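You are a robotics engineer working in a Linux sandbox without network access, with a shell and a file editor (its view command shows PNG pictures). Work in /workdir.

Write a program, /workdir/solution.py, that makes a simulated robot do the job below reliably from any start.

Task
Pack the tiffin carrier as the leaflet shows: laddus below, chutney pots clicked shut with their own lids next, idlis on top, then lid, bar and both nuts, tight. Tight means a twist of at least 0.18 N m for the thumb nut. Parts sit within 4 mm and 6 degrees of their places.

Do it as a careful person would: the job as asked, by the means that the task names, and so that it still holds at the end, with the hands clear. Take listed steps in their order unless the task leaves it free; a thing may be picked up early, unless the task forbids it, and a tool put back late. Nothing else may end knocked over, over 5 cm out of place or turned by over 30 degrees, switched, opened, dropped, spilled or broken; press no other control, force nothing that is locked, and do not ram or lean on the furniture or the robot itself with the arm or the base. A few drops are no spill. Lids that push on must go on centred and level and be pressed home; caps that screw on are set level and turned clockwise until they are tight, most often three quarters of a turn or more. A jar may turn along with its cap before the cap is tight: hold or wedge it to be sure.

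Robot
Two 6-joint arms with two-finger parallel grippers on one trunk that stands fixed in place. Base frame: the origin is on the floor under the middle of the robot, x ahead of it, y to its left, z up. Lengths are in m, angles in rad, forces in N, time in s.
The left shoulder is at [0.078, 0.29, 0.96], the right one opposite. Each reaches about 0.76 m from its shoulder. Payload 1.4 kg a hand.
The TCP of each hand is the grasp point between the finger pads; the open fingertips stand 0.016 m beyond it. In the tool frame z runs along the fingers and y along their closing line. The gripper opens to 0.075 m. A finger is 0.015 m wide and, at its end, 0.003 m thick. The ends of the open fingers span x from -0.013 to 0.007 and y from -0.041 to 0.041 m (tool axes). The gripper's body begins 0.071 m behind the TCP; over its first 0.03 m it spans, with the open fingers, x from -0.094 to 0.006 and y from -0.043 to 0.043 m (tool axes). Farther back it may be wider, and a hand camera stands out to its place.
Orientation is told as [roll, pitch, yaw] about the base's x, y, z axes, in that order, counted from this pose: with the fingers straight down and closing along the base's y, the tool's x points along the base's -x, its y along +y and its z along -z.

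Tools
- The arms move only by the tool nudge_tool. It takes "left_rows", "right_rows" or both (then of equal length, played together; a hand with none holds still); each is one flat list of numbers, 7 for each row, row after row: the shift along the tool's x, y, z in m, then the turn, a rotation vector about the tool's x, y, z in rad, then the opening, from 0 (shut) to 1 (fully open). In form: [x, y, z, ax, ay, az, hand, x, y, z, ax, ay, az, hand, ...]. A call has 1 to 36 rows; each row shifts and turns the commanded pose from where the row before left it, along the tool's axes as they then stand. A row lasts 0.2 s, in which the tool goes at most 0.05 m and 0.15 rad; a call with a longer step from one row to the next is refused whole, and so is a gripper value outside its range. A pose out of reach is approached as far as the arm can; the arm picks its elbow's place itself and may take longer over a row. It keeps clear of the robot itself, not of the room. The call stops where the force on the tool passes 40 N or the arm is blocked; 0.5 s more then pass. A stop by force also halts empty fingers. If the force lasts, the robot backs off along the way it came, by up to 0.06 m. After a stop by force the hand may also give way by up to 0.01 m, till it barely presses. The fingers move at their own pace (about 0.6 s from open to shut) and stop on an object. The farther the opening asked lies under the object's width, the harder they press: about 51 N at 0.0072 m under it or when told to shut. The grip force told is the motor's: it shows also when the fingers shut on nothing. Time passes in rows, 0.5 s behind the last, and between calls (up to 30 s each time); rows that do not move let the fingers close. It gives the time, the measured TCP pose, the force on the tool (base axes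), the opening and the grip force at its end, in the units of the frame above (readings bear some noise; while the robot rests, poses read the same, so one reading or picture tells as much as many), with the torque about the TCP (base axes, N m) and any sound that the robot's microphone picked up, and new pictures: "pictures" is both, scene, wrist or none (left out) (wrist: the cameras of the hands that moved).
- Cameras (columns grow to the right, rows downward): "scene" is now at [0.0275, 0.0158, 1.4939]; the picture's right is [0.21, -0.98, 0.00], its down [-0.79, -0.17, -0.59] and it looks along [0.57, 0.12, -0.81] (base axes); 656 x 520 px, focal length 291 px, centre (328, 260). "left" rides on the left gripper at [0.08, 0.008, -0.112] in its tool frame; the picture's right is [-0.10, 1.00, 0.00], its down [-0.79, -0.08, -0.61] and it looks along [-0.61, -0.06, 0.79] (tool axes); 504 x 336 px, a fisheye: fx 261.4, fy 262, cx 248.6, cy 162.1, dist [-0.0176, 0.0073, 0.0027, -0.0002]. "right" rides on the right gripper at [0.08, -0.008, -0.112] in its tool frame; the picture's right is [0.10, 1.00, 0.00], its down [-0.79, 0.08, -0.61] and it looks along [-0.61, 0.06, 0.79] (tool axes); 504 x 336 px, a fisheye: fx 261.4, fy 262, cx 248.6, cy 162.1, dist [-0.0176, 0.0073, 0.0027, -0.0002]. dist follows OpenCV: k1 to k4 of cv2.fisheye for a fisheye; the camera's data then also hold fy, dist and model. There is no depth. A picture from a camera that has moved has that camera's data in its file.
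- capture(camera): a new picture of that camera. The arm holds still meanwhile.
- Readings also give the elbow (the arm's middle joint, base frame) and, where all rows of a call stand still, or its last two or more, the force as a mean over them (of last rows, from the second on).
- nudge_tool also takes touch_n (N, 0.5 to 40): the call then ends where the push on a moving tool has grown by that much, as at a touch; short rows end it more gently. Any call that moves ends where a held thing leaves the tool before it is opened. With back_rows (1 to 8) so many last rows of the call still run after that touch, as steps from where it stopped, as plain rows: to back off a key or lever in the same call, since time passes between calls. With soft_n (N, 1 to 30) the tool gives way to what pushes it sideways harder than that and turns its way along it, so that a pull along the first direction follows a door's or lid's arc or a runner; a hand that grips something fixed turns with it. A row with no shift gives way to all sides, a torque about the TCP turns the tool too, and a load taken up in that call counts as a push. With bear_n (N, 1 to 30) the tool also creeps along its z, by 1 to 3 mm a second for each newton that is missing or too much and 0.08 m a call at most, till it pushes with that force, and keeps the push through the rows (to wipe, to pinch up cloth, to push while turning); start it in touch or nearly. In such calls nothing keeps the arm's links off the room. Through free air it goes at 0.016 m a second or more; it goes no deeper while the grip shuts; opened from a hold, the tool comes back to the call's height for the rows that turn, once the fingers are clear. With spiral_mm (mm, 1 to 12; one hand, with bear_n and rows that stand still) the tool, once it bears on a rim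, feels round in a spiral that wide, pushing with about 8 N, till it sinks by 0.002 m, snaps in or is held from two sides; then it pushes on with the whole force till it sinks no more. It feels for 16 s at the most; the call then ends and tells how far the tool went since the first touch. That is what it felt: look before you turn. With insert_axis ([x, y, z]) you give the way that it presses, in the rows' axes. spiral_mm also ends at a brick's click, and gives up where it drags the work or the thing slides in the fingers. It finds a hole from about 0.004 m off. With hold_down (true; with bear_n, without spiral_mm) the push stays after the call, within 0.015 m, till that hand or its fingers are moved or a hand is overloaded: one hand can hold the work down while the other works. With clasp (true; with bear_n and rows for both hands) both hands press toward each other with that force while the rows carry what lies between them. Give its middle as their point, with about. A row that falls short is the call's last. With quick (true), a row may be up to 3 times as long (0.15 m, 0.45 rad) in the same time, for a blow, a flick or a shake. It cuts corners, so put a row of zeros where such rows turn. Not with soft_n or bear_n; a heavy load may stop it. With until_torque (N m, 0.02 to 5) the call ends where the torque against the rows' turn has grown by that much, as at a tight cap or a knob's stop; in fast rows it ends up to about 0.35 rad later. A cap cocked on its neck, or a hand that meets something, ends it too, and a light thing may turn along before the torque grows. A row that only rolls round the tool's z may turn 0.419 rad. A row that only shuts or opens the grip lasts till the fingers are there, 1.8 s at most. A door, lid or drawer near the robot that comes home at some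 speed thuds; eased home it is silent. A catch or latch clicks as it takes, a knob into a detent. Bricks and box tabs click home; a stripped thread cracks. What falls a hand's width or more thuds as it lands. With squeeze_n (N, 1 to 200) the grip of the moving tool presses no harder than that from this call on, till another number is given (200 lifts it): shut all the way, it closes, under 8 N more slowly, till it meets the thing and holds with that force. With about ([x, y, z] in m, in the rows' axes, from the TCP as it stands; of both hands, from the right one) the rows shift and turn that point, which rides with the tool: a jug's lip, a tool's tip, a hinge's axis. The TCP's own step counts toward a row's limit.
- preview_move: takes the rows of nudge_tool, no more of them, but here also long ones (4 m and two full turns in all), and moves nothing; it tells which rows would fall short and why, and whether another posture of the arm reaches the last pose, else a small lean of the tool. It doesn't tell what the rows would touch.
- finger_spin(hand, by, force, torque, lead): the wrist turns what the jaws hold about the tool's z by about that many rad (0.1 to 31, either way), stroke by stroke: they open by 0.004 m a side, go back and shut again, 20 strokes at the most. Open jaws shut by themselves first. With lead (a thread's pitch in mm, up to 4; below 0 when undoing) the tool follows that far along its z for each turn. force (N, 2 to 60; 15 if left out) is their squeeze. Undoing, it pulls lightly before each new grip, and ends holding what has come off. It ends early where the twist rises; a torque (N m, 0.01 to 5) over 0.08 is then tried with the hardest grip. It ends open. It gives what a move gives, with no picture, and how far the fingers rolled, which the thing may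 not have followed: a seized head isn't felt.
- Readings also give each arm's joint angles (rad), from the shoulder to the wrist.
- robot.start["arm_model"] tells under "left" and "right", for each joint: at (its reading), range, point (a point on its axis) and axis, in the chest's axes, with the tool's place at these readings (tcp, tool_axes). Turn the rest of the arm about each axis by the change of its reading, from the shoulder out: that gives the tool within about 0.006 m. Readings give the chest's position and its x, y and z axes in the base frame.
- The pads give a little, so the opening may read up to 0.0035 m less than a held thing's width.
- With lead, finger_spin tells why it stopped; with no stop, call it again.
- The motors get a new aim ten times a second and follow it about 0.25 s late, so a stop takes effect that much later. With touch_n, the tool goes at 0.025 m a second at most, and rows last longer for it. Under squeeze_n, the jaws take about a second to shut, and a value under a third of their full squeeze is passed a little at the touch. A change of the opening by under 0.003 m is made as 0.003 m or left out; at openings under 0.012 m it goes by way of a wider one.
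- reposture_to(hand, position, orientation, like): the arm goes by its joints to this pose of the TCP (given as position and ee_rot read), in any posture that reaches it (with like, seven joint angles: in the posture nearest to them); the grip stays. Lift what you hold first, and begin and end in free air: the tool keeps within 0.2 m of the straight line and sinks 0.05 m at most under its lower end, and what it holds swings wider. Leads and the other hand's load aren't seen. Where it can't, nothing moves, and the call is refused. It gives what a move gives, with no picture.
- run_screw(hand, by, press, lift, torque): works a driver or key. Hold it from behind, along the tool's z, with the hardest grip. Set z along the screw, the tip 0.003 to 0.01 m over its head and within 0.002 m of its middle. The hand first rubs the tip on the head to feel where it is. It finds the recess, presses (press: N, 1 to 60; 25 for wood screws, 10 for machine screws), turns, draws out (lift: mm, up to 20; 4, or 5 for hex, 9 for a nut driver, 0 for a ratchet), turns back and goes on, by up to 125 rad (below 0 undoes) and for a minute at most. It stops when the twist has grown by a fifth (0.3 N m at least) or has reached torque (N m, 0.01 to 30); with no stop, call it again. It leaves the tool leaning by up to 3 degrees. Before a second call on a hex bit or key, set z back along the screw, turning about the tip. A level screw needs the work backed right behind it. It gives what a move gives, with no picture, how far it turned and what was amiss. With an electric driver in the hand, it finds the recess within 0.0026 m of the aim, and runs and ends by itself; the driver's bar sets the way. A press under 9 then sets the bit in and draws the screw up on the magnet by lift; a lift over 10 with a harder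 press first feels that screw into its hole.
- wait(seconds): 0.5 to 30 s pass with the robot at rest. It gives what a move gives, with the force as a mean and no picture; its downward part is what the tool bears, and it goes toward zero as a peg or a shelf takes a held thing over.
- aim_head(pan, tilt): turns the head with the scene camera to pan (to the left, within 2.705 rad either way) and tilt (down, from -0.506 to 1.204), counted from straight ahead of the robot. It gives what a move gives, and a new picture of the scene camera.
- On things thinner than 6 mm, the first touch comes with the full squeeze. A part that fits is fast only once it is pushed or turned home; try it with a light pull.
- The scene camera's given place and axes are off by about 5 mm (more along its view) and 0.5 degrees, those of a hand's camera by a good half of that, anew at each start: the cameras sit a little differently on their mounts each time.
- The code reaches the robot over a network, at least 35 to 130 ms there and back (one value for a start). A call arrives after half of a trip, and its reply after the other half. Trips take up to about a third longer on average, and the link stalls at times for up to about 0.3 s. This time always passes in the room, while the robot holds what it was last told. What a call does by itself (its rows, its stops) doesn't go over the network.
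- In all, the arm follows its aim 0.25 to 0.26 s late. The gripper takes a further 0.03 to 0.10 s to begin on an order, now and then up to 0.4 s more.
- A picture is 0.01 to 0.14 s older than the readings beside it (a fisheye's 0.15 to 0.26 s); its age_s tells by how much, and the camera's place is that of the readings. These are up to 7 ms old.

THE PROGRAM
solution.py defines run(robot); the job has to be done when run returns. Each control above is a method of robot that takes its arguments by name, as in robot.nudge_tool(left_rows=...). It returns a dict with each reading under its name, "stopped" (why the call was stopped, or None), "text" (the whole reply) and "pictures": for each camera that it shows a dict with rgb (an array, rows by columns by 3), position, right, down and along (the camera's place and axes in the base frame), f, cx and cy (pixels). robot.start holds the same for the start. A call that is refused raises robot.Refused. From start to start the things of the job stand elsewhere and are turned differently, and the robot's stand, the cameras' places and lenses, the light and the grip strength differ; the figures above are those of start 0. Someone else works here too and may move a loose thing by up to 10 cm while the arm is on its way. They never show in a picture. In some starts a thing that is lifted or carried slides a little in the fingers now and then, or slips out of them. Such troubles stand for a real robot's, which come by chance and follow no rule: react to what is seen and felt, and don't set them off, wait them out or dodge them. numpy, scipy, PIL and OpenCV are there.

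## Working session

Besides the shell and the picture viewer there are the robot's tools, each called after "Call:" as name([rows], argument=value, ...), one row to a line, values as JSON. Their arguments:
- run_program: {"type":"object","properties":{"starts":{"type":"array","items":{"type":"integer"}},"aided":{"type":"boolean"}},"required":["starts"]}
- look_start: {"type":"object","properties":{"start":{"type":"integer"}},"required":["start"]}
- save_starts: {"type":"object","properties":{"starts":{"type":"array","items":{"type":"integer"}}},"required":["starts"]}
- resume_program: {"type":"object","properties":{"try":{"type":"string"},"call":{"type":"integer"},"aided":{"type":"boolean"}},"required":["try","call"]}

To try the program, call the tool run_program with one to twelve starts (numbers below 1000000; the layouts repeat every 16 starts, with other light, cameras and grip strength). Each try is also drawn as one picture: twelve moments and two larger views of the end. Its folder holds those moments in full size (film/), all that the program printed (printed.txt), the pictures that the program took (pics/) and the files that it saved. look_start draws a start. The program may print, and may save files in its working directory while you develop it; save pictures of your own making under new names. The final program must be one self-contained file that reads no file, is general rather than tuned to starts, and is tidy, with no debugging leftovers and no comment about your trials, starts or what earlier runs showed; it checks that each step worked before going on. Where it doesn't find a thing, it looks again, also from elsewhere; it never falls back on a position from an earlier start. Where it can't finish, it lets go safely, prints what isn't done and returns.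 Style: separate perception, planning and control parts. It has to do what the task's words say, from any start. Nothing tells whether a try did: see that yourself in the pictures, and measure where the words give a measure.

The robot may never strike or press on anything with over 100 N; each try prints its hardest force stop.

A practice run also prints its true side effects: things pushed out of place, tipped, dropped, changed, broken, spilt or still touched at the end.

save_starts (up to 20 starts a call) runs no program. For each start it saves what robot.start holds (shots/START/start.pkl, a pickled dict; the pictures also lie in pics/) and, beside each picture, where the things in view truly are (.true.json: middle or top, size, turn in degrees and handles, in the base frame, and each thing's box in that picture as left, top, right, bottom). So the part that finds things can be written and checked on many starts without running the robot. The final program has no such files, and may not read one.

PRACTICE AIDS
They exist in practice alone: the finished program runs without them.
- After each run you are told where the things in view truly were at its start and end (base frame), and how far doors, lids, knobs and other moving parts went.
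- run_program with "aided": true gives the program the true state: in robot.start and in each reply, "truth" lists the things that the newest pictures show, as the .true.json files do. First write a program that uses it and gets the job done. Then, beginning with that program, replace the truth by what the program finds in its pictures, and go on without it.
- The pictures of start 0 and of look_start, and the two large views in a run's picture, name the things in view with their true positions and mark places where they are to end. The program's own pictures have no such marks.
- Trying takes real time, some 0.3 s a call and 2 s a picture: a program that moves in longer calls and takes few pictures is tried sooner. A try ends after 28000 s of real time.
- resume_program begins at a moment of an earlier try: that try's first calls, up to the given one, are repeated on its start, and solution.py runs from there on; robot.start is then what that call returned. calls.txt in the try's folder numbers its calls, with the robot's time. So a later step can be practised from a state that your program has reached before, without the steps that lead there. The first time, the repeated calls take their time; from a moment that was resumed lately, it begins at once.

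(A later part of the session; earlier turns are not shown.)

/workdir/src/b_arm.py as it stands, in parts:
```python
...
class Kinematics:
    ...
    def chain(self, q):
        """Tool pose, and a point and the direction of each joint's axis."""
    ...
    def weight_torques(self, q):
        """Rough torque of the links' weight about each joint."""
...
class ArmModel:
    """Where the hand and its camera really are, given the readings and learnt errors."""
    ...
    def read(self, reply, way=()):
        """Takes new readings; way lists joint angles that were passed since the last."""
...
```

View /workdir/start0/pics/000_scene.png

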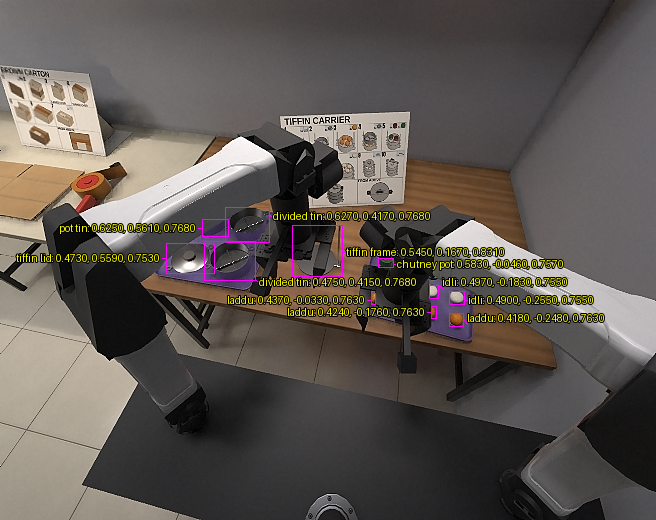

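```bash
cd /workdir && cat dev/base1.py dev/mont.py dev/cal2.py dev/cal3.py solution.py; ls runs/004_start1/pics | head -80; python3 -c "
import json;print(json.dumps(json.load(open('shots/1/pics/000_scene.true.json')))[:3000])" ; ls shots/1 shots/1/pics
```

```text
import numpy as np, pickle, time, os, sys
sys.path.insert(0, '/workdir/dev')
from kin0 import *
np.set_printoptions(precision=4, suppress=True, linewidth=200)
def R2rpy(R): return Rot.from_matrix(R @ R0.T).as_euler('xyz')
def Rz(a): return rot([0, 0, 1], a)
def Ry(a): return rot([0, 1, 0], a)
def Rx(a): return rot([1, 0, 0], a)
def ori(yaw, tilt=0.0, spin=0.0): return Rz(yaw) @ Ry(-tilt) @ Rz(spin) @ R0
LOG = []
IDX = [0, 1, 3, 4, 5, 6]
class Ctl:
    def __init__(s, robot):
        s.r = robot; s.last = robot.start
        st = robot.start
        if 'arm_model' not in st: st = pickle.load(open('/workdir/shots/1/start.pkl', 'rb'))
        s.k = {h: Kin(st, h) for h in ('left', 'right')}
        s.cmd = {h: s.pose(h) for h in ('left', 'right')}
        s.qc = {h: s.q(h) for h in ('left', 'right')}
        s.grip = {'left': 1.0, 'right': 1.0}
        LOG.append(('start', None, robot.start, None))
    def q(s, h): return np.array(s.last[h + '_joint angles'])[IDX]
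    def pose(s, h):
        return np.array(s.last[h + '_position'], float), rpy2R(s.last[h + '_ee_rot'])
    def call(s, name, **kw):
        rep = getattr(s.r, name)(**kw)
        if 'left_position' in rep: s.last = rep
        LOG.append((name, kw, rep, {h: s.qc[h].copy() for h in s.qc}))
        std = ('clock','left_pos','left_ee','left_ft','left_tor','left_gr','left_joint a','left_elb','right_pos','right_ee','right_ft','right_tor','right_gr','right_joint a','right_elb','chest','head pan','stops so', 'left joints allow', 'right joints allow', 'taken')
        ex = [l for l in rep['text'].split('\n') if not l.startswith(std)]
        if ex: print('   >>', ex)
        return rep
    def sync(s, h, p=None, R=None):
        if p is None: p, R = s.pose(h)
        s.cmd[h] = (np.array(p), R); s.qc[h] = s.k[h].ik(p, R, s.q(h))[0]
        r = s.call('reposture_to', hand=h, position=[float(v) for v in p], orientation=[float(v) for v in R2rpy(R)], like=list(s.last[h + '_joint angles']))
        s.show(h)
    def show(s, h):
        p, R = s.cmd[h]; pm, Rm = s.pose(h); rep = s.last
        print(len(LOG) - 1, h[0], np.round(p, 3), 'mm', np.round((pm - p) * 1000, 1), 'deg', np.round(np.degrees(Rot.from_matrix(Rm @ R.T).as_rotvec()), 1), 'F', rep[h + '_ft_force'], 'w', rep[h+'_grip_width'], 'dq', np.round((s.q(h) - s.qc[h]) * 1000).astype(int), 't', rep['clock'])
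    def send(s, h, poses, g, **kw):
        rows = []; p0, Ra = s.cmd[h]
        for p, R in poses:
            rows += list(Ra.T @ (p - p0)) + list(Rot.from_matrix(Ra.T @ R).as_rotvec()) + [g]
            p0, Ra = p, R
        s.cmd[h] = (p0, Ra); s.qc[h] = s.k[h].ik(p0, Ra, s.qc[h])[0]
        rep = s.call('nudge_tool', **{h + '_rows': [float(v) for v in rows]}, **kw)
        if 'commanded pose is now' in rep['text'] or 'out of reach' in rep['text']:
            s.cmd[h] = s.pose(h); s.qc[h] = s.q(h)
        s.show(h)
        return rep
    def goq(s, h, q1, n=None, still=0, **kw):
        q0 = s.qc[h]; k = s.k[h]
        if n is None:
            for n in range(1, 37):
                P = [k.fk(q0 + (q1 - q0) * i / n) for i in range(n + 1)]
                if all(np.linalg.norm(a[0] - b[0]) < 0.035 and Rot.from_matrix(a[1].T @ b[1]).magnitude() < 0.13 for a, b in zip(P, P[1:])): break
        P = [k.fk(q0 + (q1 - q0) * i / n) for i in range(1, n + 1)]
        return s.send(h, P + [P[-1]] * still, s.grip[h], **kw)
    def go(s, h, p, R, g=None, step=0.035, n=None, still=0, **kw):
        p = np.array(p, float)
        if g is not None: s.grip[h] = g
        p0, Ra = s.cmd[h]
        rv = Rot.from_matrix(Ra.T @ R).as_rotvec()
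        if n is None: n = max(1, int(np.ceil(max(np.linalg.norm(p - p0) / step, np.linalg.norm(rv) / 0.13))))
        P = [(p0 + (p - p0) * i / n, Ra @ Rot.from_rotvec(rv * i / n).as_matrix()) for i in range(1, n + 1)]
        q = s.qc[h]
        for pp, RR in P:
            q, e = s.k[h].ik(pp, RR, q)
            if e > 1e-4:
                print('UNREACHABLE', h, p, pp, q, e); return None
        return s.send(h, P + [P[-1]] * still, s.grip[h], **kw)
def dump():
    pickle.dump(LOG, open('log.pkl', 'wb'))
import cv2, numpy as np, sys, glob
def mont(files, scale=1.5, cols=2, out='/workdir/dev/v.png', rotate=True, gamma=0.75):
    a=[]
    for f in files:
        im=cv2.imread(f)
        if rotate and 'scene' not in f: im=cv2.rotate(im,cv2.ROTATE_180)
        im=(255*(im/255.)**gamma).astype(np.uint8)
        im=cv2.resize(im,(int(504*scale),int(336*scale)),interpolation=cv2.INTER_CUBIC)
        cv2.putText(im,f.split('/')[-1][:-4],(5,20),0,0.6,(0,255,255),2); a.append(im)
    while len(a)%cols: a.append(a[0]*0)
    cv2.imwrite(out,np.vstack([np.hstack(a[i:i+cols]) for i in range(0,len(a),cols)]))
if __name__=='__main__':
    run=sys.argv[1]; sc=float(sys.argv[2]); cols=int(sys.argv[3])
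    fs=[]
    for n in sys.argv[4:]: fs+=sorted(glob.glob(f'/workdir/runs/{run}*/pics/{n}*.png'))
    mont(fs,sc,cols)
import sys; sys.path.insert(0,'/workdir/dev')
import cal1
from cal1 import *
def bundle(B,V,DIM,free,reaches=(3,3,2,2,2),shape=None,prior0=True):
    shape=shape or cal1.shape
    B0=[T.copy() for k,T in B]; nb,nv,nd=len(B),len(V),len(free); N=6*nv+3*nb+nd; D0=dict(DIM)
    for reach in reaches:
        H=np.zeros((N,N)); g=np.zeros(N); R=[]
        for iv,p in enumerate(V):
            for s in measure(p,B,reach):
                ok=s['ok']; j=s['j']; k,T=B[j]; TT=inverse(p.T)@T; X=s['X'][ok]; m=s['m'][ok]; w=s['w'][ok]
                Y=apply(TT,X); r=(m*Y).sum(1)*w; ml=m@TT[:3,:3]
                Jd=np.zeros((len(X),nd))
                for a,name in enumerate(free):
                    d=dict(DIM); d[name]+=1e-5; Jd[:,a]=((np.vstack([e[0] for e in shape(k,s['eye'],d)])[ok]-X)*ml).sum(1)/1e-5
                J=np.c_[-m,-np.cross(Y,m),ml[:,:2],np.cross(X,ml)[:,2],Jd]*w[:,None]; W=1/(1+(r/(reach/3))**2)**2/0.3**2/3
                ix=np.r_[6*iv+np.arange(6),6*nv+3*j+np.arange(3),6*nv+3*nb+np.arange(nd)]
                H[np.ix_(ix,ix)]+=J.T@(J*W[:,None]); g[ix]+=J.T@(W*r); R.append((k,r))
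        for j,(k,T) in enumerate(B):
            sg=np.array([.0003,.0003,.01]) if k in('laddu','idli','tin','lid') else np.array([.01,.01,.1]); e=move_of(inverse(B0[j])@T)[[0,1,5]]
            ix=6*nv+3*j+np.arange(3); H[ix,ix]+=1/sg**2; g[ix]+=e/sg**2
        for a,name in enumerate(free): i=6*nv+3*nb+a; H[i,i]+=1/.003**2; g[i]+=(DIM[name]-D0[name])/.003**2
        H[np.arange(6*nv),np.arange(6*nv)]+=1/.02**2
        x=-np.linalg.solve(H,g); C=np.linalg.inv(H)
        for iv,p in enumerate(V): p.T=p.T@small_move(x[6*iv:6*iv+6]); p.C=C[6*iv:6*iv+6,6*iv:6*iv+6]; p.H=H[6*iv:6*iv+6,6*iv:6*iv+6]
        for j in range(nb): a=x[6*nv+3*j:]; B[j][1]=B[j][1]@flat_pose(a[0],a[1],0,a[2])
        for a,name in enumerate(free): DIM[name]+=x[6*nv+3*nb+a]
    print({k:'%.2f'%(1.48*np.median(np.abs(np.concatenate([r for kk,r in R if kk==k])))) for k in set(k for k,r in R)})
    print(' '.join('%s=%.1f(%.1f)'%(n,DIM[n]*1e3,1e3*C[6*nv+3*nb+a,6*nv+3*nb+a]**.5) for a,n in enumerate(free)))
if __name__=='__main__':
    B,V,D=pickle.load(open(sys.argv[1],'rb'))
    bundle(B,V,DIM,[k for k in DIM if k not in('laddu_z','rim_z')],(5,4,3,3,2,2,2))
    pickle.dump((B,V,DIM),open(sys.argv[2],'wb'))
    cv2.imwrite('dev/v.png',np.vstack([np.hstack([draw(V[i],B)[:480,100:900] for i in r]) for r in ((3,9),(31,38))]))
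import sys; sys.path.insert(0,'/workdir/dev')
from cal1 import *
from scipy.optimize import least_squares
B,V,D=pickle.load(open(sys.argv[1],'rb'))
st=pickle.load(open('shots/1/start.pkl','rb'))
MASS=np.array([0,1.2,1.0,0.45,0.4,0.9])
def grav(k,q):
    p,R,P,A=k.chain(q); com=[P[0],(P[1]+P[2])/2,(P[2]+P[3])/2,(P[3]+P[4])/2,P[5]+[0,0,0],p+R@[-.04,0,-.09]]
    return np.array([sum(A[j]@np.cross(com[i]-P[j],[0,0,-9.81*MASS[i]]) for i in range(j,6)) for j in range(6)])
for h in ('right','left'):
    k=Kin(st,h); W=[p for p in V if p.hand==h]
    for p in W:
        q=p.q; pp,RR,P,A=k.chain(q); J=np.vstack([np.cross(A,pp-P).T/1e-4,A.T/4e-4,np.eye(6)/6e-4])
        p.qm=q+np.linalg.lstsq(J,np.r_[(p.tool[:3,3]-pp)/1e-4,turn_vector(p.tool[:3,:3]@RR.T)/4e-4,np.zeros(6)],rcond=None)[0]
        p.g=grav(k,p.qm); p.lead=np.clip((p.qc-p.qm)/np.array([.009,.022,.02,.022,.02,.018]),-1,1)
        s=np.zeros(6)
        for a,b in zip(p.trail,p.trail[1:]): s=np.clip(s+(b-a)/0.01,-1,1)
        p.dir=s; p.L=np.linalg.cholesky(np.linalg.inv(p.C+np.diag([.0002**2]*3+[.0005**2]*3))).T
    mount=W[0].mount
    for terms in (['off'],['off','grav'],['off','dir'],['off','grav','dir'],['off','grav','dir','gain'],['off','grav','dir','base'],['off','grav','dir','sg']):
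        def model(x,p):
            dq=0; Bs=np.eye(4)
            for i,t in enumerate(terms):
                v=x[6+6*i:12+6*i]
                if t=='base': Bs=pose(p=k.pt[0])@small_move(v)@pose(p=-k.pt[0])
                else: dq=dq+v*{'off':1,'grav':p.g,'dir':p.dir,'gain':p.qm-W[0].qm,'lead':p.lead,'sg':np.tanh(p.g/0.1)}[t]
            pp,RR=k.fk(p.qm+dq); return Bs@pose(RR,pp)@mount@small_move(x[:6])
        err=lambda x:np.array([move_of(inverse(p.T)@model(x,p)) for p in W])
        f=lambda x:np.r_[np.concatenate([p.L@e for p,e in zip(W,err(x))]),x[:3]/.003,x[3:6]/.005,x[6:]/.05]
        s=least_squares(f,np.zeros(6+6*len(terms)),loss='soft_l1'); e=err(s.x)
        print(h,terms,'cost %.0f'%s.cost,'mad mm',1.48e3*np.median(np.abs(e[:,:3]),0),'deg',1.48*np.degrees(np.median(np.abs(e[:,3:]),0)))
        if len(terms)>2: print('    mount',s.x[:6]*1e3,*[f'{t} {(s.x[6+6*i:12+6*i]*1e3).round(1)}' for i,t in enumerate(terms)])
    print('sig',np.median([np.sqrt(np.diag(p.C)) for p in W],0)*1e3)
import sys; sys.path.insert(0, '/workdir/dev')
from base2 import *
def run(robot):
    t=time.time()
    try: run2(robot)
    finally: dump(); print('real', time.time()-t)
def run2(robot):
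    c = Ctl2(robot)
    c.sync('left'); c.sync('right')
    rng = np.random.default_rng(1)
    c.move('right', [0.22, -0.25, 0.97], ori(0))
    c.move('left', [0.22, 0.4, 0.97], ori(0.3))
    c.call('aim_head', pan=0.15, tilt=1.0)
    for h, cen, az in (('right', np.array([0.385, -0.175, 0.75]), 0.35), ('left', np.array([0.415, 0.46, 0.77]), 0.4)):
        n = 0
        while n < 26:
            R = ori(az + rng.uniform(-0.5, 0.5), rng.uniform(-0.25, 0.5), rng.uniform(-1.5, 1.5))
            R = Rx(rng.uniform(-0.25, 0.25)) @ R
            d = R @ np.array([-0.33, 0, 0.94])
            p = cen + np.r_[rng.uniform(-0.03, 0.03, 2), 0] - d * rng.uniform(0.22, 0.36) - R @ [0.08, 0, -0.112]
            q, e = c.k[h].ik(p, R, c.q(h))
            if e > 1e-4 or p[2] < 0.85 or (q < c.k[h].rng[:, 0] + 0.1).any() or (q > c.k[h].rng[:, 1] - 0.1).any() or q[2] < 0.45: continue
            P = c.k[h].chain(q)[2][3:]
            if h == 'right' and (min(P[:, 1].min(), p[1]) < -0.3 or max(P[:, 1].max(), p[1]) > -0.06): continue
            if h == 'left' and min(P[:, 1].min(), p[1]) < 0.28: continue
            if c.move(h, p, R) is None: continue
            n += 1
            if n <= 6: c.settle(h)
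            c.call('capture', camera=h)
        # backlash test: same pose from both sides
        c.move(h, cen + [-0.02, 0, 0.16], ori(az))
        q0 = c.qt.copy()
        for sg in (1, -1):
            c.play(h, [q0 + sg * 0.06] * 3 + [q0 + sg * 0.03, q0] + [q0 - sg * D0 * 0.8] * 5); c.call('capture', camera=h)
        c.move(h, [0.25, -0.22 if h == 'right' else 0.35, 0.97], ori(0))
    # views of the left hand
    c.move('right', [0.25, -0.14, 0.98], ori(1.3, 1.2), g=0.0)
    c.move('right', [0.25, -0.08, 1.0], ori(1.5, 1.1), g=1.0)
    c.call('aim_head', pan=0.3, tilt=1.0)
    for yaw in (-1.5, -0.75, 0.0, 1.2):
        c.move('left', [0.25, 0.12, 0.98], ori(yaw), g=0.55)
        c.call('capture', camera='right'); c.call('capture', camera='scene')
    c.call('capture', camera='left')
    c.move('left', [0.25, 0.3, 0.98], ori(0.3), g=0.0, still=5)
    c.call('capture', camera='left')
000_left.json
000_left.png
000_right.json
000_right.png
000_scene.json
000_scene.png
006_scene.json
006_scene.png
007_left.json
007_left.png
008_left.json
008_left.png
009_left.json
009_left.png
011_left.json
011_left.png
012_left.json
012_left.png
013_left.json
013_left.png
015_left.json
015_left.png
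016_left.json
016_left.png
017_left.json
017_left.png
019_left.json
019_left.png
020_left.json
020_left.png
023_left.json
023_left.png
026_left.json
026_left.png
027_left.json
027_left.png
028_left.json
028_left.png
030_left.json
030_left.png
089_right.json
089_right.png
091_right.json
091_right.png
092_right.json
092_right.png
093_right.json
093_right.png
095_right.json
095_right.png
096_right.json
096_right.png
098_right.json
098_right.png
099_right.json
099_right.png
100_right.json
100_right.png
102_right.json
102_right.png
103_right.json
103_right.png
105_right.json
105_right.png
106_right.json
106_right.png
107_right.json
107_right.png
108_right.json
108_right.png
110_right.json
110_right.png
{"time_s": 0.0, "things": [{"name": "tiffin frame", "centre": [0.384, 0.082, 0.831], "size": [0.158, 0.12, 0.181], "yaw": -9.0, "tilt": 0, "foot_top_z": [0.74, 0.921], "box": [320, 212, 364, 296]}, {"name": "divided tin", "centre": [0.347, 0.379, 0.768], "size": [0.155, 0.117, 0.048], "yaw": -43.0, "tilt": 0, "foot_top_z": [0.744, 0.792], "box": [204, 229, 259, 273]}, {"name": "pot tin", "centre": [0.481, 0.54, 0.768], "size": [0.155, 0.117, 0.048], "yaw": -33.0, "tilt": 0, "foot_top_z": [0.744, 0.792], "box": [186, 194, 225, 221]}, {"name": "divided tin", "centre": [0.498, 0.397, 0.768], "size": [0.155, 0.117, 0.048], "yaw": -41.0, "tilt": 0, "foot_top_z": [0.744, 0.792], "box": [223, 187, 272, 227]}, {"name": "tiffin lid", "centre": [0.33, 0.522, 0.753], "size": [0.155, 0.116, 0.019], "yaw": -35.0, "tilt": 0, "foot_top_z": [0.744, 0.763], "box": [171, 230, 212, 266]}, {"name": "laddu", "centre": [0.273, -0.068, 0.763], "size": [0.035, 0.035, 0.035], "yaw": -89.0, "tilt": 0, "foot_top_z": [0.746, 0.781], "box": [382, 314, 397, 329]}, {"name": "idli", "centre": [0.346, -0.067,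 0.755], "size": [0.038, 0.038, 0.023], "yaw": -89.0, "tilt": 0, "foot_top_z": [0.744, 0.767], "box": [386, 288, 401, 303]}, {"name": "laddu", "centre": [0.275, -0.14, 0.763], "size": [0.035, 0.035, 0.035], "yaw": -89.0, "tilt": 0, "foot_top_z": [0.746, 0.781], "box": [412, 322, 427, 336]}, {"name": "idli", "centre": [0.348, -0.139, 0.755], "size": [0.038, 0.038, 0.023], "yaw": -89.0, "tilt": 0, "foot_top_z": [0.744, 0.767], "box": [414, 295, 430, 310]}, {"name": "laddu", "centre": [0.276, -0.212, 0.763], "size": [0.035, 0.035, 0.035], "yaw": -89.0, "tilt": 0, "foot_top_z": [0.746, 0.781], "box": [441, 329, 455, 344]}, {"name": "idli", "centre": [0.349, -0.211, 0.755], "size": [0.038, 0.038, 0.023], "yaw": -89.0, "tilt": 0, "foot_top_z": [0.744, 0.767], "box": [442, 302, 459, 317]}, {"name": "laddu", "centre": [0.277, -0.284, 0.763], "size": [0.035, 0.035, 0.035], "yaw": -89.0, "tilt": 0, "foot_top_z": [0.746, 0.781], "box": [474, 337, 488, 352]}, {"name": "idli", "centre": [0.35, -0.283, 0.755], "size": [0.038, 0.038, 0.023], "yaw": -89.0, "tilt": 0, "foot_top_z": [0.744, 0.767], "box": [472, 309, 488, 325]}, {"name": "chutney pot", "centre": [0.419, -0.065, 0.757], "size": [0.043, 0.043, 0.027], "yaw": -89.0, "tilt": 0, "foot_top_z": [0.744, 0.771], "box": [390, 261, 404, 280]}, {"name": "chutney pot", "centre": [0.423, -0.281, 0.757], "size": [0.043, 0.043, 0.027], "yaw": -89.0, "tilt": 0, "foot_top_z": [0.744, 0.771]}, {"name": "carrying bar", "centre": [0.493, -0.122, 0.772], "size": [0.159, 0.022, 0.055], "yaw": -89.0, "tilt": 0, "foot_top_z": [0.744, 0.799], "box": [394, 243, 426, 257]}]}
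shots/1:
pics
start.pkl

shots/1/pics:
000_left.json
000_left.png
000_left.true.json
000_right.json
000_right.png
000_right.true.json
000_scene.json
000_scene.png
000_scene.true.json
```

```bash
cd /workdir && ls runs/004_start1/pics/*.png | xargs -n1 basename | tr '\n' ' '; python3 dev/mont.py 004 0.75 4 007 008 009 011 012 013 015 016 017 019 020 023 026 027 028 030
```

```text
000_left.png 000_right.png 000_scene.png 006_scene.png 007_left.png 008_left.png 009_left.png 011_left.png 012_left.png 013_left.png 015_left.png 016_left.png 017_left.png 019_left.png 020_left.png 023_left.png 026_left.png 027_left.png 028_left.png 030_left.png 089_right.png 091_right.png 092_right.png 093_right.png 095_right.png 096_right.png 098_right.png 099_right.png 100_right.png 102_right.png 103_right.png 105_right.png 106_right.png 107_right.png 108_right.png 110_right.png 
```

View /workdir/dev/v.png

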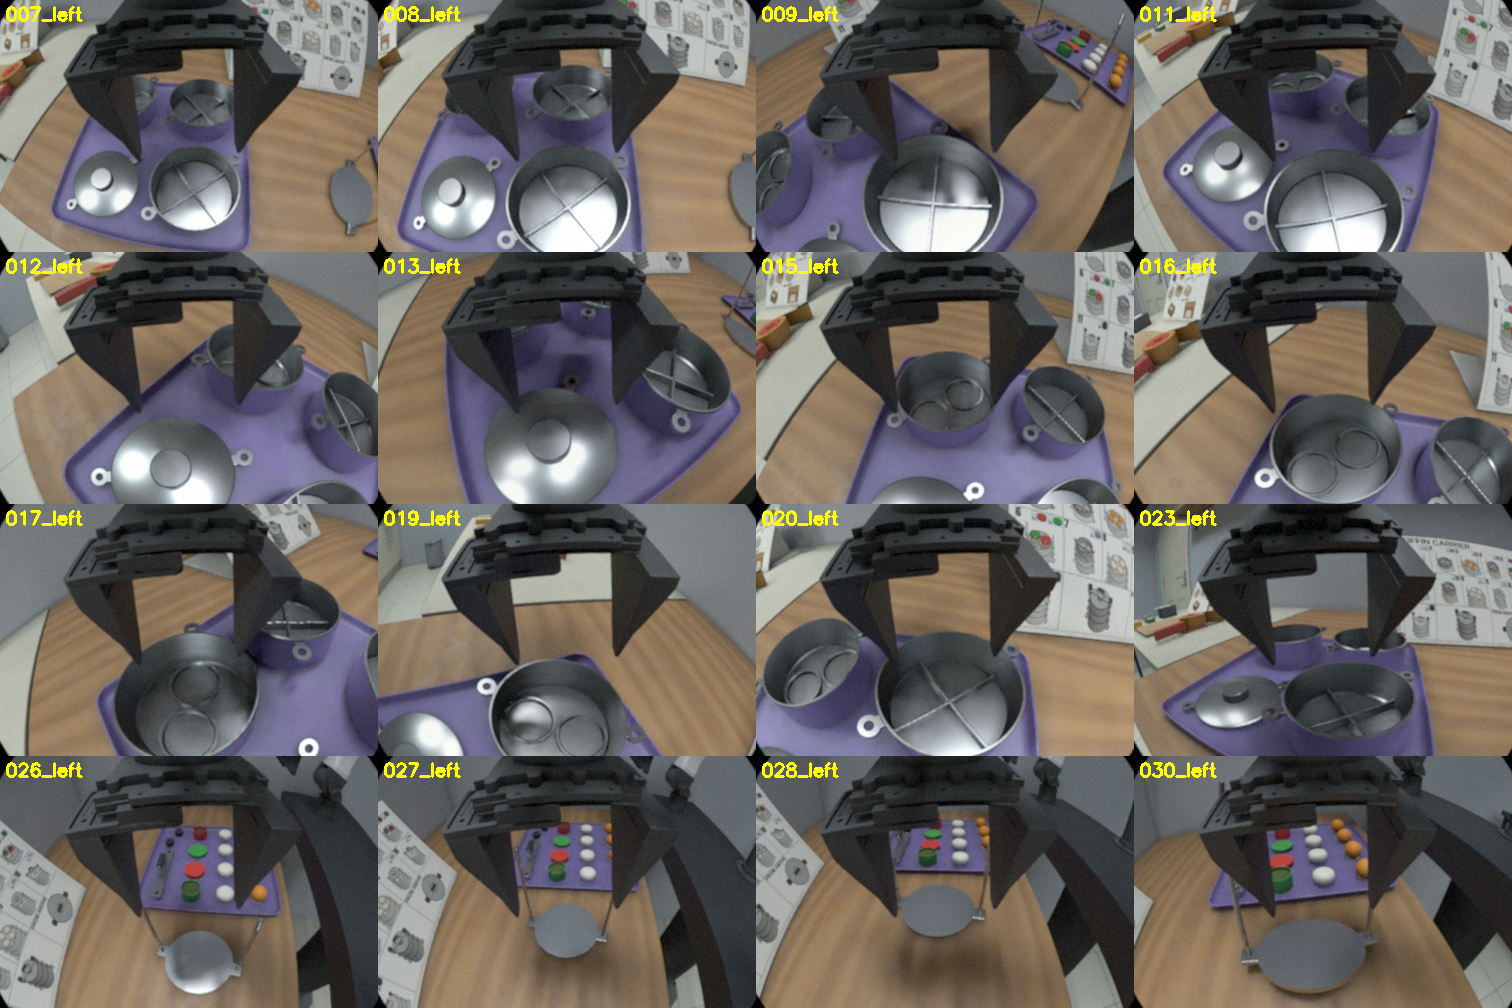

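```bash
cd /workdir && python3 dev/mont.py 004 0.75 4 089 091 092 093 095 096 098 099 100 102 103 105 106 107 108 110 && cp dev/v.png dev/v1.png
```

```text
(no output)
```

View /workdir/dev/v1.png

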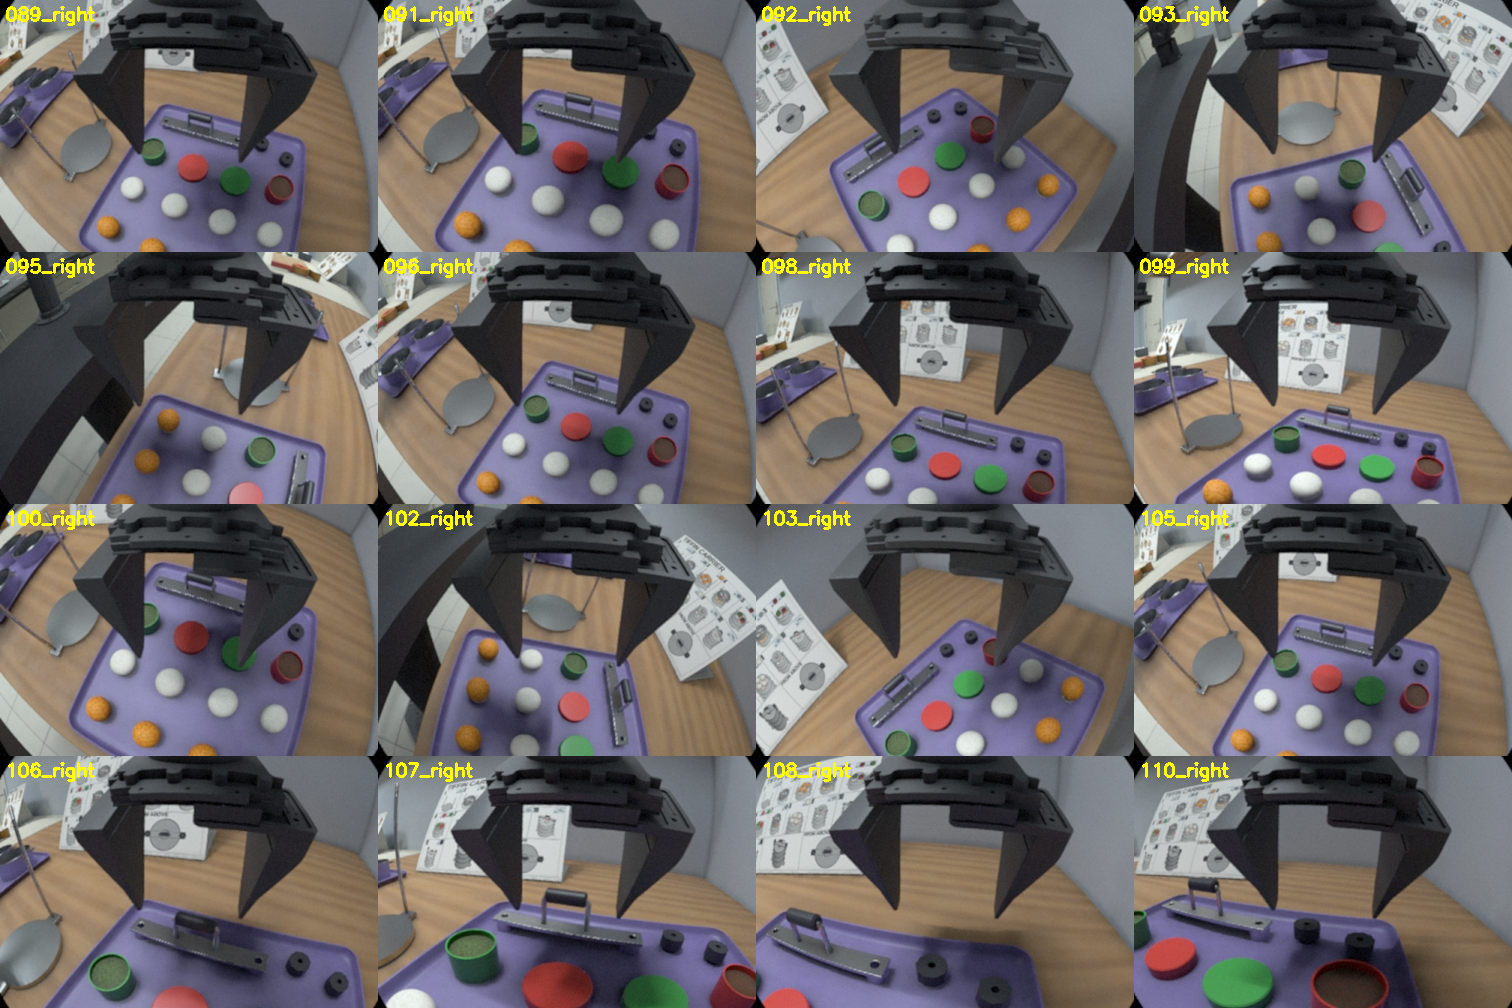

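```bash
cd /workdir && cat > dev/zoom.py <<'EOF'
import cv2, numpy as np, sys, glob
# usage: zoom.py cols size  run:pic:u:v:half ...   (u,v in the upright picture)
def crop(spec, size):
    run,pic,u,v,h=spec.split(':'); u,v,h=int(u),int(v),int(h)
    f=sorted(glob.glob(f'/workdir/runs/{run}*/pics/{pic}*.png'))[0]; im=cv2.imread(f)
    if 'scene' not in f: im=cv2.rotate(im,cv2.ROTATE_180)
    im=(255*(im/255.)**.65).astype(np.uint8); s=size/(2*h)
    out=cv2.warpAffine(im,np.array([[s,0,size/2-s*u],[0,s,size/2-s*v]]),(size,size),flags=cv2.INTER_CUBIC)
    cv2.putText(out,spec,(5,16),0,0.5,(0,255,255),1); return out
cols,size=int(sys.argv[1]),int(sys.argv[2]); a=[crop(s,size) for s in sys.argv[3:]]
while len(a)%cols: a.append(a[0]*0)
cv2.imwrite('/workdir/dev/v.png',np.vstack([np.hstack(a[i:i+cols]) for i in range(0,len(a),cols)]))
EOF
python3 dev/zoom.py 3 480 004:107:250:215:110 004:108:130:260:90 004:108:265:290:60 004:110:110:205:85 004:030:150:200:90 004:026:345:230:50
```

```text
(no output)
```

View /workdir/dev/v.png

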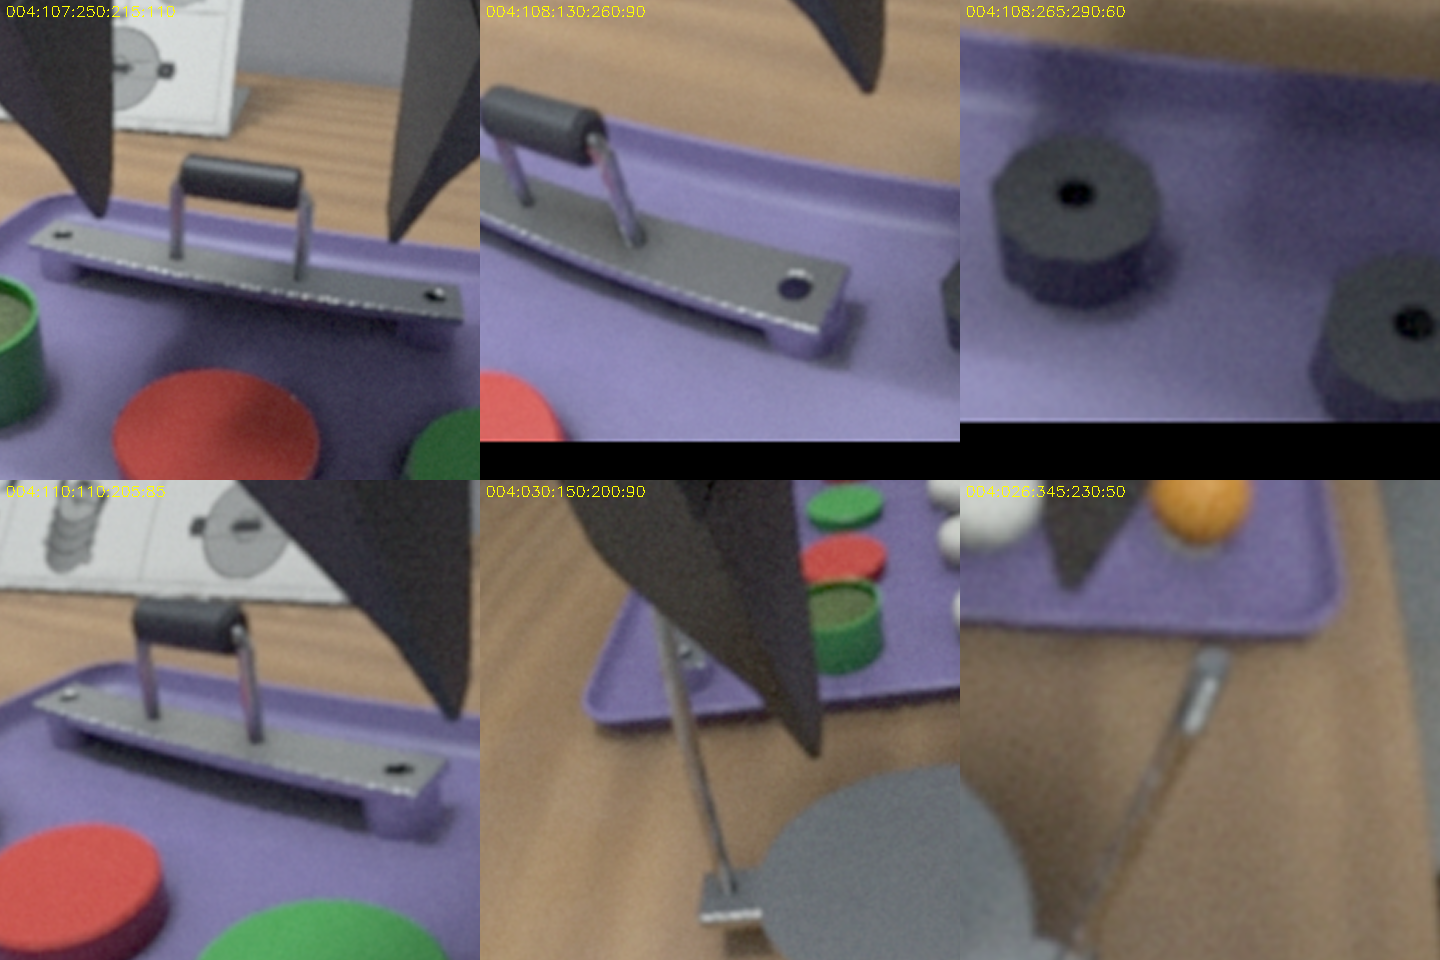

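```bash
cd /workdir && cat > dev/lay.py <<'EOF'
import pickle, json, numpy as np, glob
np.set_printoptions(precision=3,suppress=True,linewidth=200)
for s in range(16):
    st=pickle.load(open(f'shots/{s}/start.pkl','rb')); T={}
    for f in glob.glob(f'shots/{s}/pics/*.true.json'):
        for t in json.load(open(f))['things']: T[(t['name'],tuple(t['centre']))]=t
    o=lambda n:sorted([(*t['centre'][:2],t['yaw']) for t in T.values() if t['name']==n])
    print(s,'chest',st['chest position'],'frame',o('tiffin frame'),'div',o('divided tin'),'pot',o('pot tin'),'lid',o('tiffin lid'),'bar',o('carrying bar'),'pots',o('chutney pot'),'L',st['left_position'],'R',st['right_position'])
EOF
python3 dev/lay.py; python3 - <<'EOF'
import pickle
L=pickle.load(open('/workdir/runs/004_start1/log.pkl','rb'))
seen=set()
for i,e in enumerate(L):
    r=e[2]
    if r.get('stopped') or 'commanded' in r['text']:
        k=str(r.get('stopped'))[:25]
        if k not in seen: seen.add(k); print(i,r.get('stopped')); print(r['text']); print(list(r.keys()))
print(L[0][2]['arm_model']['right'])
EOF
```

```text
0 chest [0.0001, 0.0, 0.9599] frame [(0.545, 0.167, -90.0)] div [(0.475, 0.415, -49.0), (0.627, 0.417, -47.0)] pot [(0.625, 0.561, -39.0)] lid [(0.473, 0.559, -41.0)] bar [(0.65, -0.11, -95.0)] pots [(0.563, -0.261, -95.0), (0.583, -0.046, -95.0)] L [0.2993, 0.1439, 1.0276] R [0.2647, -0.053, 0.9649]
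1 chest [-0.0, -0.0001, 0.9601] frame [(0.384, 0.082, -9.0)] div [(0.347, 0.379, -43.0), (0.498, 0.397, -41.0)] pot [(0.481, 0.54, -33.0)] lid [(0.33, 0.522, -35.0)] bar [(0.493, -0.122, -89.0)] pots [(0.419, -0.065, -89.0), (0.423, -0.281, -89.0)] L [0.3053, 0.1377, 0.9639] R [0.2491, -0.1041, 1.0156]
2 chest [0.0001, -0.0002, 0.9602] frame [(0.47, 0.076, 45.0)] div [(0.424, 0.318, -50.0), (0.576, 0.318, -48.0)] pot [(0.576, 0.462, -40.0)] lid [(0.424, 0.462, -42.0)] bar [(0.607, -0.171, -81.0)] pots [(0.526, -0.125, -81.0), (0.561, -0.339, -81.0)] L [0.3223, 0.0919, 0.9648] R [0.3026, -0.1392, 0.9643]
3 chest [-0.0001, 0.0, 0.9601] frame [(0.578, -0.034, 155.0)] div [(0.449, 0.213, -51.0), (0.601, 0.209, -49.0)] pot [(0.605, 0.353, -41.0)] lid [(0.453, 0.357, -43.0)] bar [(0.589, -0.262, -89.0)] pots [(0.515, -0.206, -89.0), (0.519, -0.422, -89.0)] L [0.2726, 0.0378, 0.9665] R [0.2184, -0.5106, 0.9614]
4 chest [-0.0, 0.0, 0.9599] frame [(0.505, 0.0, -128.0)] div [(0.451, 0.237, -42.0), (0.602, 0.258, -40.0)] pot [(0.582, 0.4, -32.0)] lid [(0.431, 0.379, -34.0)] bar [(0.607, -0.249, -96.0)] pots [(0.519, -0.399, -96.0), (0.54, -0.184, -96.0)] L [0.2651, 0.0611, 1.0073] R [0.2267, -0.5015, 0.9609]
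5 chest [-0.0, 0.0001, 0.9601] frame [(0.497, 0.016, 149.0)] div [(0.414, 0.25, -54.0), (0.565, 0.239, -52.0)] pot [(0.576, 0.382, -44.0)] lid [(0.424, 0.393, -46.0)] bar [(0.601, -0.214, -80.0)] pots [(0.519, -0.17, -80.0), (0.556, -0.382, -80.0)] L [0.3168, 0.0999, 0.9652] R [0.23, -0.4945, 0.9619]
6 chest [0.0002, 0.0001, 0.9603] frame [(0.538, -0.036, 34.0)] div [(0.464, 0.215, -58.0), (0.615, 0.195, -56.0)] pot [(0.634, 0.337, -48.0)] lid [(0.484, 0.358, -50.0)] bar [(0.649, -0.271, -86.0)] pots [(0.572, -0.218, -86.0), (0.587, -0.434, -86.0)] L [0.2692, 0.0216, 0.995] R [0.2167, -0.5139, 1.0154]
7 chest [-0.0001, -0.0, 0.9599] frame [(0.482, 0.057, -87.0)] div [(0.434, 0.372, -58.0), (0.585, 0.352, -56.0)] pot [(0.604, 0.494, -48.0)] lid [(0.454, 0.515, -50.0)] bar [(0.606, -0.174, -93.0)] pots [(0.526, -0.328, -93.0), (0.536, -0.113, -93.0)] L [0.3109, 0.1186, 0.9902] R [0.3389, -0.2035, 0.965]
8 chest [-0.0, -0.0002, 0.9599] frame [(0.57, 0.011, -111.0)] div [(0.441, 0.267, -52.0), (0.593, 0.262, -50.0)] pot [(0.597, 0.406, -42.0)] lid [(0.445, 0.411, -44.0)] bar [(0.623, -0.231, -95.0)] pots [(0.537, -0.382, -95.0), (0.555, -0.167, -95.0)] L [0.3206, 0.087, 0.966] R [0.2364, -0.4904, 1.0111]
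9 chest [-0.0, 0.0002, 0.9599] frame [(0.498, 0.151, 89.0)] div [(0.368, 0.382, -52.0), (0.52, 0.375, -50.0)] pot [(0.526, 0.519, -42.0)] lid [(0.374, 0.526, -44.0)] bar [(0.544, -0.116, -89.0)] pots [(0.47, -0.06, -89.0), (0.474, -0.276, -89.0)] L [0.3008, 0.1461, 1.0157] R [0.3108, -0.1178, 0.9651]
10 chest [0.0001, -0.0001, 0.9601] frame [(0.431, 0.106, -62.0)] div [(0.387, 0.318, -49.0), (0.539, 0.322, -47.0)] pot [(0.536, 0.466, -39.0)] lid [(0.384, 0.462, -41.0)] bar [(0.557, -0.148, -86.0)] pots [(0.48, -0.095, -86.0), (0.496, -0.311, -86.0)] L [0.3115, 0.1198, 0.9907] R [0.2574, -0.4647, 0.9617]
11 chest [0.0001, -0.0, 0.9601] frame [(0.441, 0.14, -127.0)] div [(0.396, 0.367, -47.0), (0.547, 0.376, -45.0)] pot [(0.54, 0.519, -37.0)] lid [(0.388, 0.511, -39.0)] bar [(0.558, -0.125, -91.0)] pots [(0.481, -0.282, -91.0), (0.486, -0.066, -91.0)] L [0.3103, 0.126, 0.9644] R [0.3185, -0.0974, 0.9655]
12 chest [-0.0, 0.0, 0.9599] frame [(0.52, 0.136, 16.0)] div [(0.421, 0.416, -61.0), (0.57, 0.387, -59.0)] pot [(0.598, 0.528, -51.0)] lid [(0.448, 0.557, -53.0)] bar [(0.597, -0.126, -87.0)] pots [(0.521, -0.072, -87.0), (0.532, -0.287, -87.0)] L [0.2935, 0.1604, 1.0227] R [0.2576, -0.08, 0.9995]
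13 chest [-0.0, -0.0001, 0.96] frame [(0.445, 0.164, 53.0)] div [(0.364, 0.404, -52.0), (0.516, 0.399, -50.0)] pot [(0.521, 0.543, -42.0)] lid [(0.369, 0.548, -44.0)] bar [(0.577, -0.072, -90.0)] pots [(0.504, -0.014, -90.0), (0.505, -0.23, -90.0)] L [0.3145, 0.2426, 0.9636] R [0.3179, -0.0967, 0.9656]
14 chest [0.0, -0.0, 0.96] frame [(0.528, 0.015, 11.0)] div [(0.351, 0.227, -54.0), (0.503, 0.217, -52.0)] pot [(0.512, 0.361, -44.0)] lid [(0.361, 0.371, -46.0)] bar [(0.56, -0.222, -96.0)] pots [(0.471, -0.371, -96.0), (0.493, -0.157, -96.0)] L [0.2719, 0.0433, 0.9661] R [0.3246, -0.2238, 1.0089]
15 chest [-0.0001, 0.0001, 0.9598] frame [(0.444, 0.153, -6.0)] div [(0.347, 0.382, -51.0), (0.499, 0.379, -49.0)] pot [(0.501, 0.523, -41.0)] lid [(0.349, 0.526, -43.0)] bar [(0.556, -0.121, -97.0)] pots [(0.464, -0.268, -97.0), (0.491, -0.054, -97.0)] L [0.349, 0.192, 0.9649] R [0.2689, -0.0645, 0.9634]
{'at': [0.68801, 0.12531, 0.0, 1.55247, 1.45648, 1.54776, 0.67143], 'range': [[-2.58309, 3.01942], [-1.53589, 2.05949], [0.0, 0.0], [0.03491, 3.05433], [-1.53589, 1.53589], [0.03491, 3.10669], [-2.05949, 2.05949]], 'point': [[0.06, -0.3, -0.0409], [0.0754, -0.2873, 0.0], [0.0754, -0.2873, 0.0], [0.1009, -0.2663, 0.2619], [0.2941, -0.1076, 0.2954], [0.325, -0.0822, 0.2217], [0.2942, -0.1065, 0.1861]], 'axis': [[0.0, 0.0, 1.0], [-0.635, 0.7725, 0.0], [0.0, 0.0, 0.0], [-0.635, 0.7725, 0.0], [-0.635, 0.7725, 0.0], [-0.7725, -0.635, -0.0071], [-0.0092, 0.0224, -0.9997]], 'slides': [False, False, False, False, False, False, False], 'tcp': [0.249, -0.1043, 0.0555], 'tool_axes': [[-0.9998, -0.0168, 0.0088], [-0.0166, 0.9996, 0.0225], [-0.0092, 0.0224, -0.9997]]}
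```

```bash
cd /workdir && cat > dev/stiff.py <<'EOF'
import pickle,sys
exec(open('src/a_geometry.py').read()); exec(open('src/b_arm.py').read())
np.set_printoptions(precision=3,suppress=True,linewidth=200)
L=pickle.load(open('runs/005_start1/log.pkl','rb')); st=L[0][2]
for h in ('right','left'):
    m=ArmModel(st,h); D=[]
    for n,kw,r,qc in L[3:]:
        if n=='nudge_tool' and h+'_rows' in kw:
            m.read(r); T,P,A=m.kin.chain(m.q); J=np.vstack([np.cross(A,T[:3,3]-P).T,A.T])
            D.append((qc[h]-m.q,J.T@np.r_[r[h+'_ft_force'],r[h+'_torque']],m.kin.weight_torques(m.q)))
    D=np.array(D)
    for j in range(6):
        X=np.c_[D[:,0,j],D[:,2,j],np.ones(len(D))]; c=np.linalg.lstsq(X,D[:,1,j],rcond=None)[0]
        print(h,j,c,'res',np.std(X@c-D[:,1,j]),'tau sd',D[:,1,j].std(),'lead pct',np.percentile(D[:,0,j],[3,15,85,97])*1e3)
EOF
python3 dev/stiff.py
```

```text
right 0 [-47.765   0.     -0.118] res 0.2907417699855718 tau sd 0.4881274037905284 lead pct [-14.164 -12.105   7.047   9.011]
right 1 [11.681  0.099 -0.454] res 0.735059194143111 tau sd 0.7938142866100805 lead pct [-29.101 -21.228  15.839  19.661]
right 2 [-111.255   -0.614    3.581] res 0.784141169756543 tau sd 1.9775143086537466 lead pct [-23.036 -20.054  16.789  19.444]
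right 3 [38.517 -1.151  0.317] res 0.9968526841818076 tau sd 1.2180037681143547 lead pct [-19.553 -16.12   19.46   22.64 ]
right 4 [-1.424 -0.545 -0.019] res 0.28445711606848045 tau sd 0.2926910770070987 lead pct [-23.11  -20.565  21.23   23.768]
right 5 [ -8.753 -12.037  -0.001] res 0.16706021141043165 tau sd 0.2025341734824498 lead pct [-21.75  -19.273  13.762  16.197]
left 0 [-56.801   0.     -0.109] res 0.41646704238287247 tau sd 0.5336397623339706 lead pct [-9.723 -7.576  6.067  8.08 ]
left 1 [20.808  0.004  0.205] res 0.6595595787513471 tau sd 0.792620283089285 lead pct [-28.068 -23.593  26.326  29.077]
left 2 [-117.65    -0.955    4.921] res 0.7223076664973637 tau sd 2.242647922035257 lead pct [-28.527 -24.352  15.176  20.912]
left 3 [36.5   -0.374  0.04 ] res 1.3316991298023615 tau sd 1.52548645822686 lead pct [-28.045 -24.301  23.05   25.488]
left 4 [-1.111 -0.039 -0.005] res 0.1611950634843392 tau sd 0.16176551763689367 lead pct [-17.873 -15.454  14.504  18.019]
left 5 [-6.046 -5.877  0.027] res 0.19220110556475445 tau sd 0.20623733091855495 lead pct [-17.67  -14.636  12.807  14.71 ]
```

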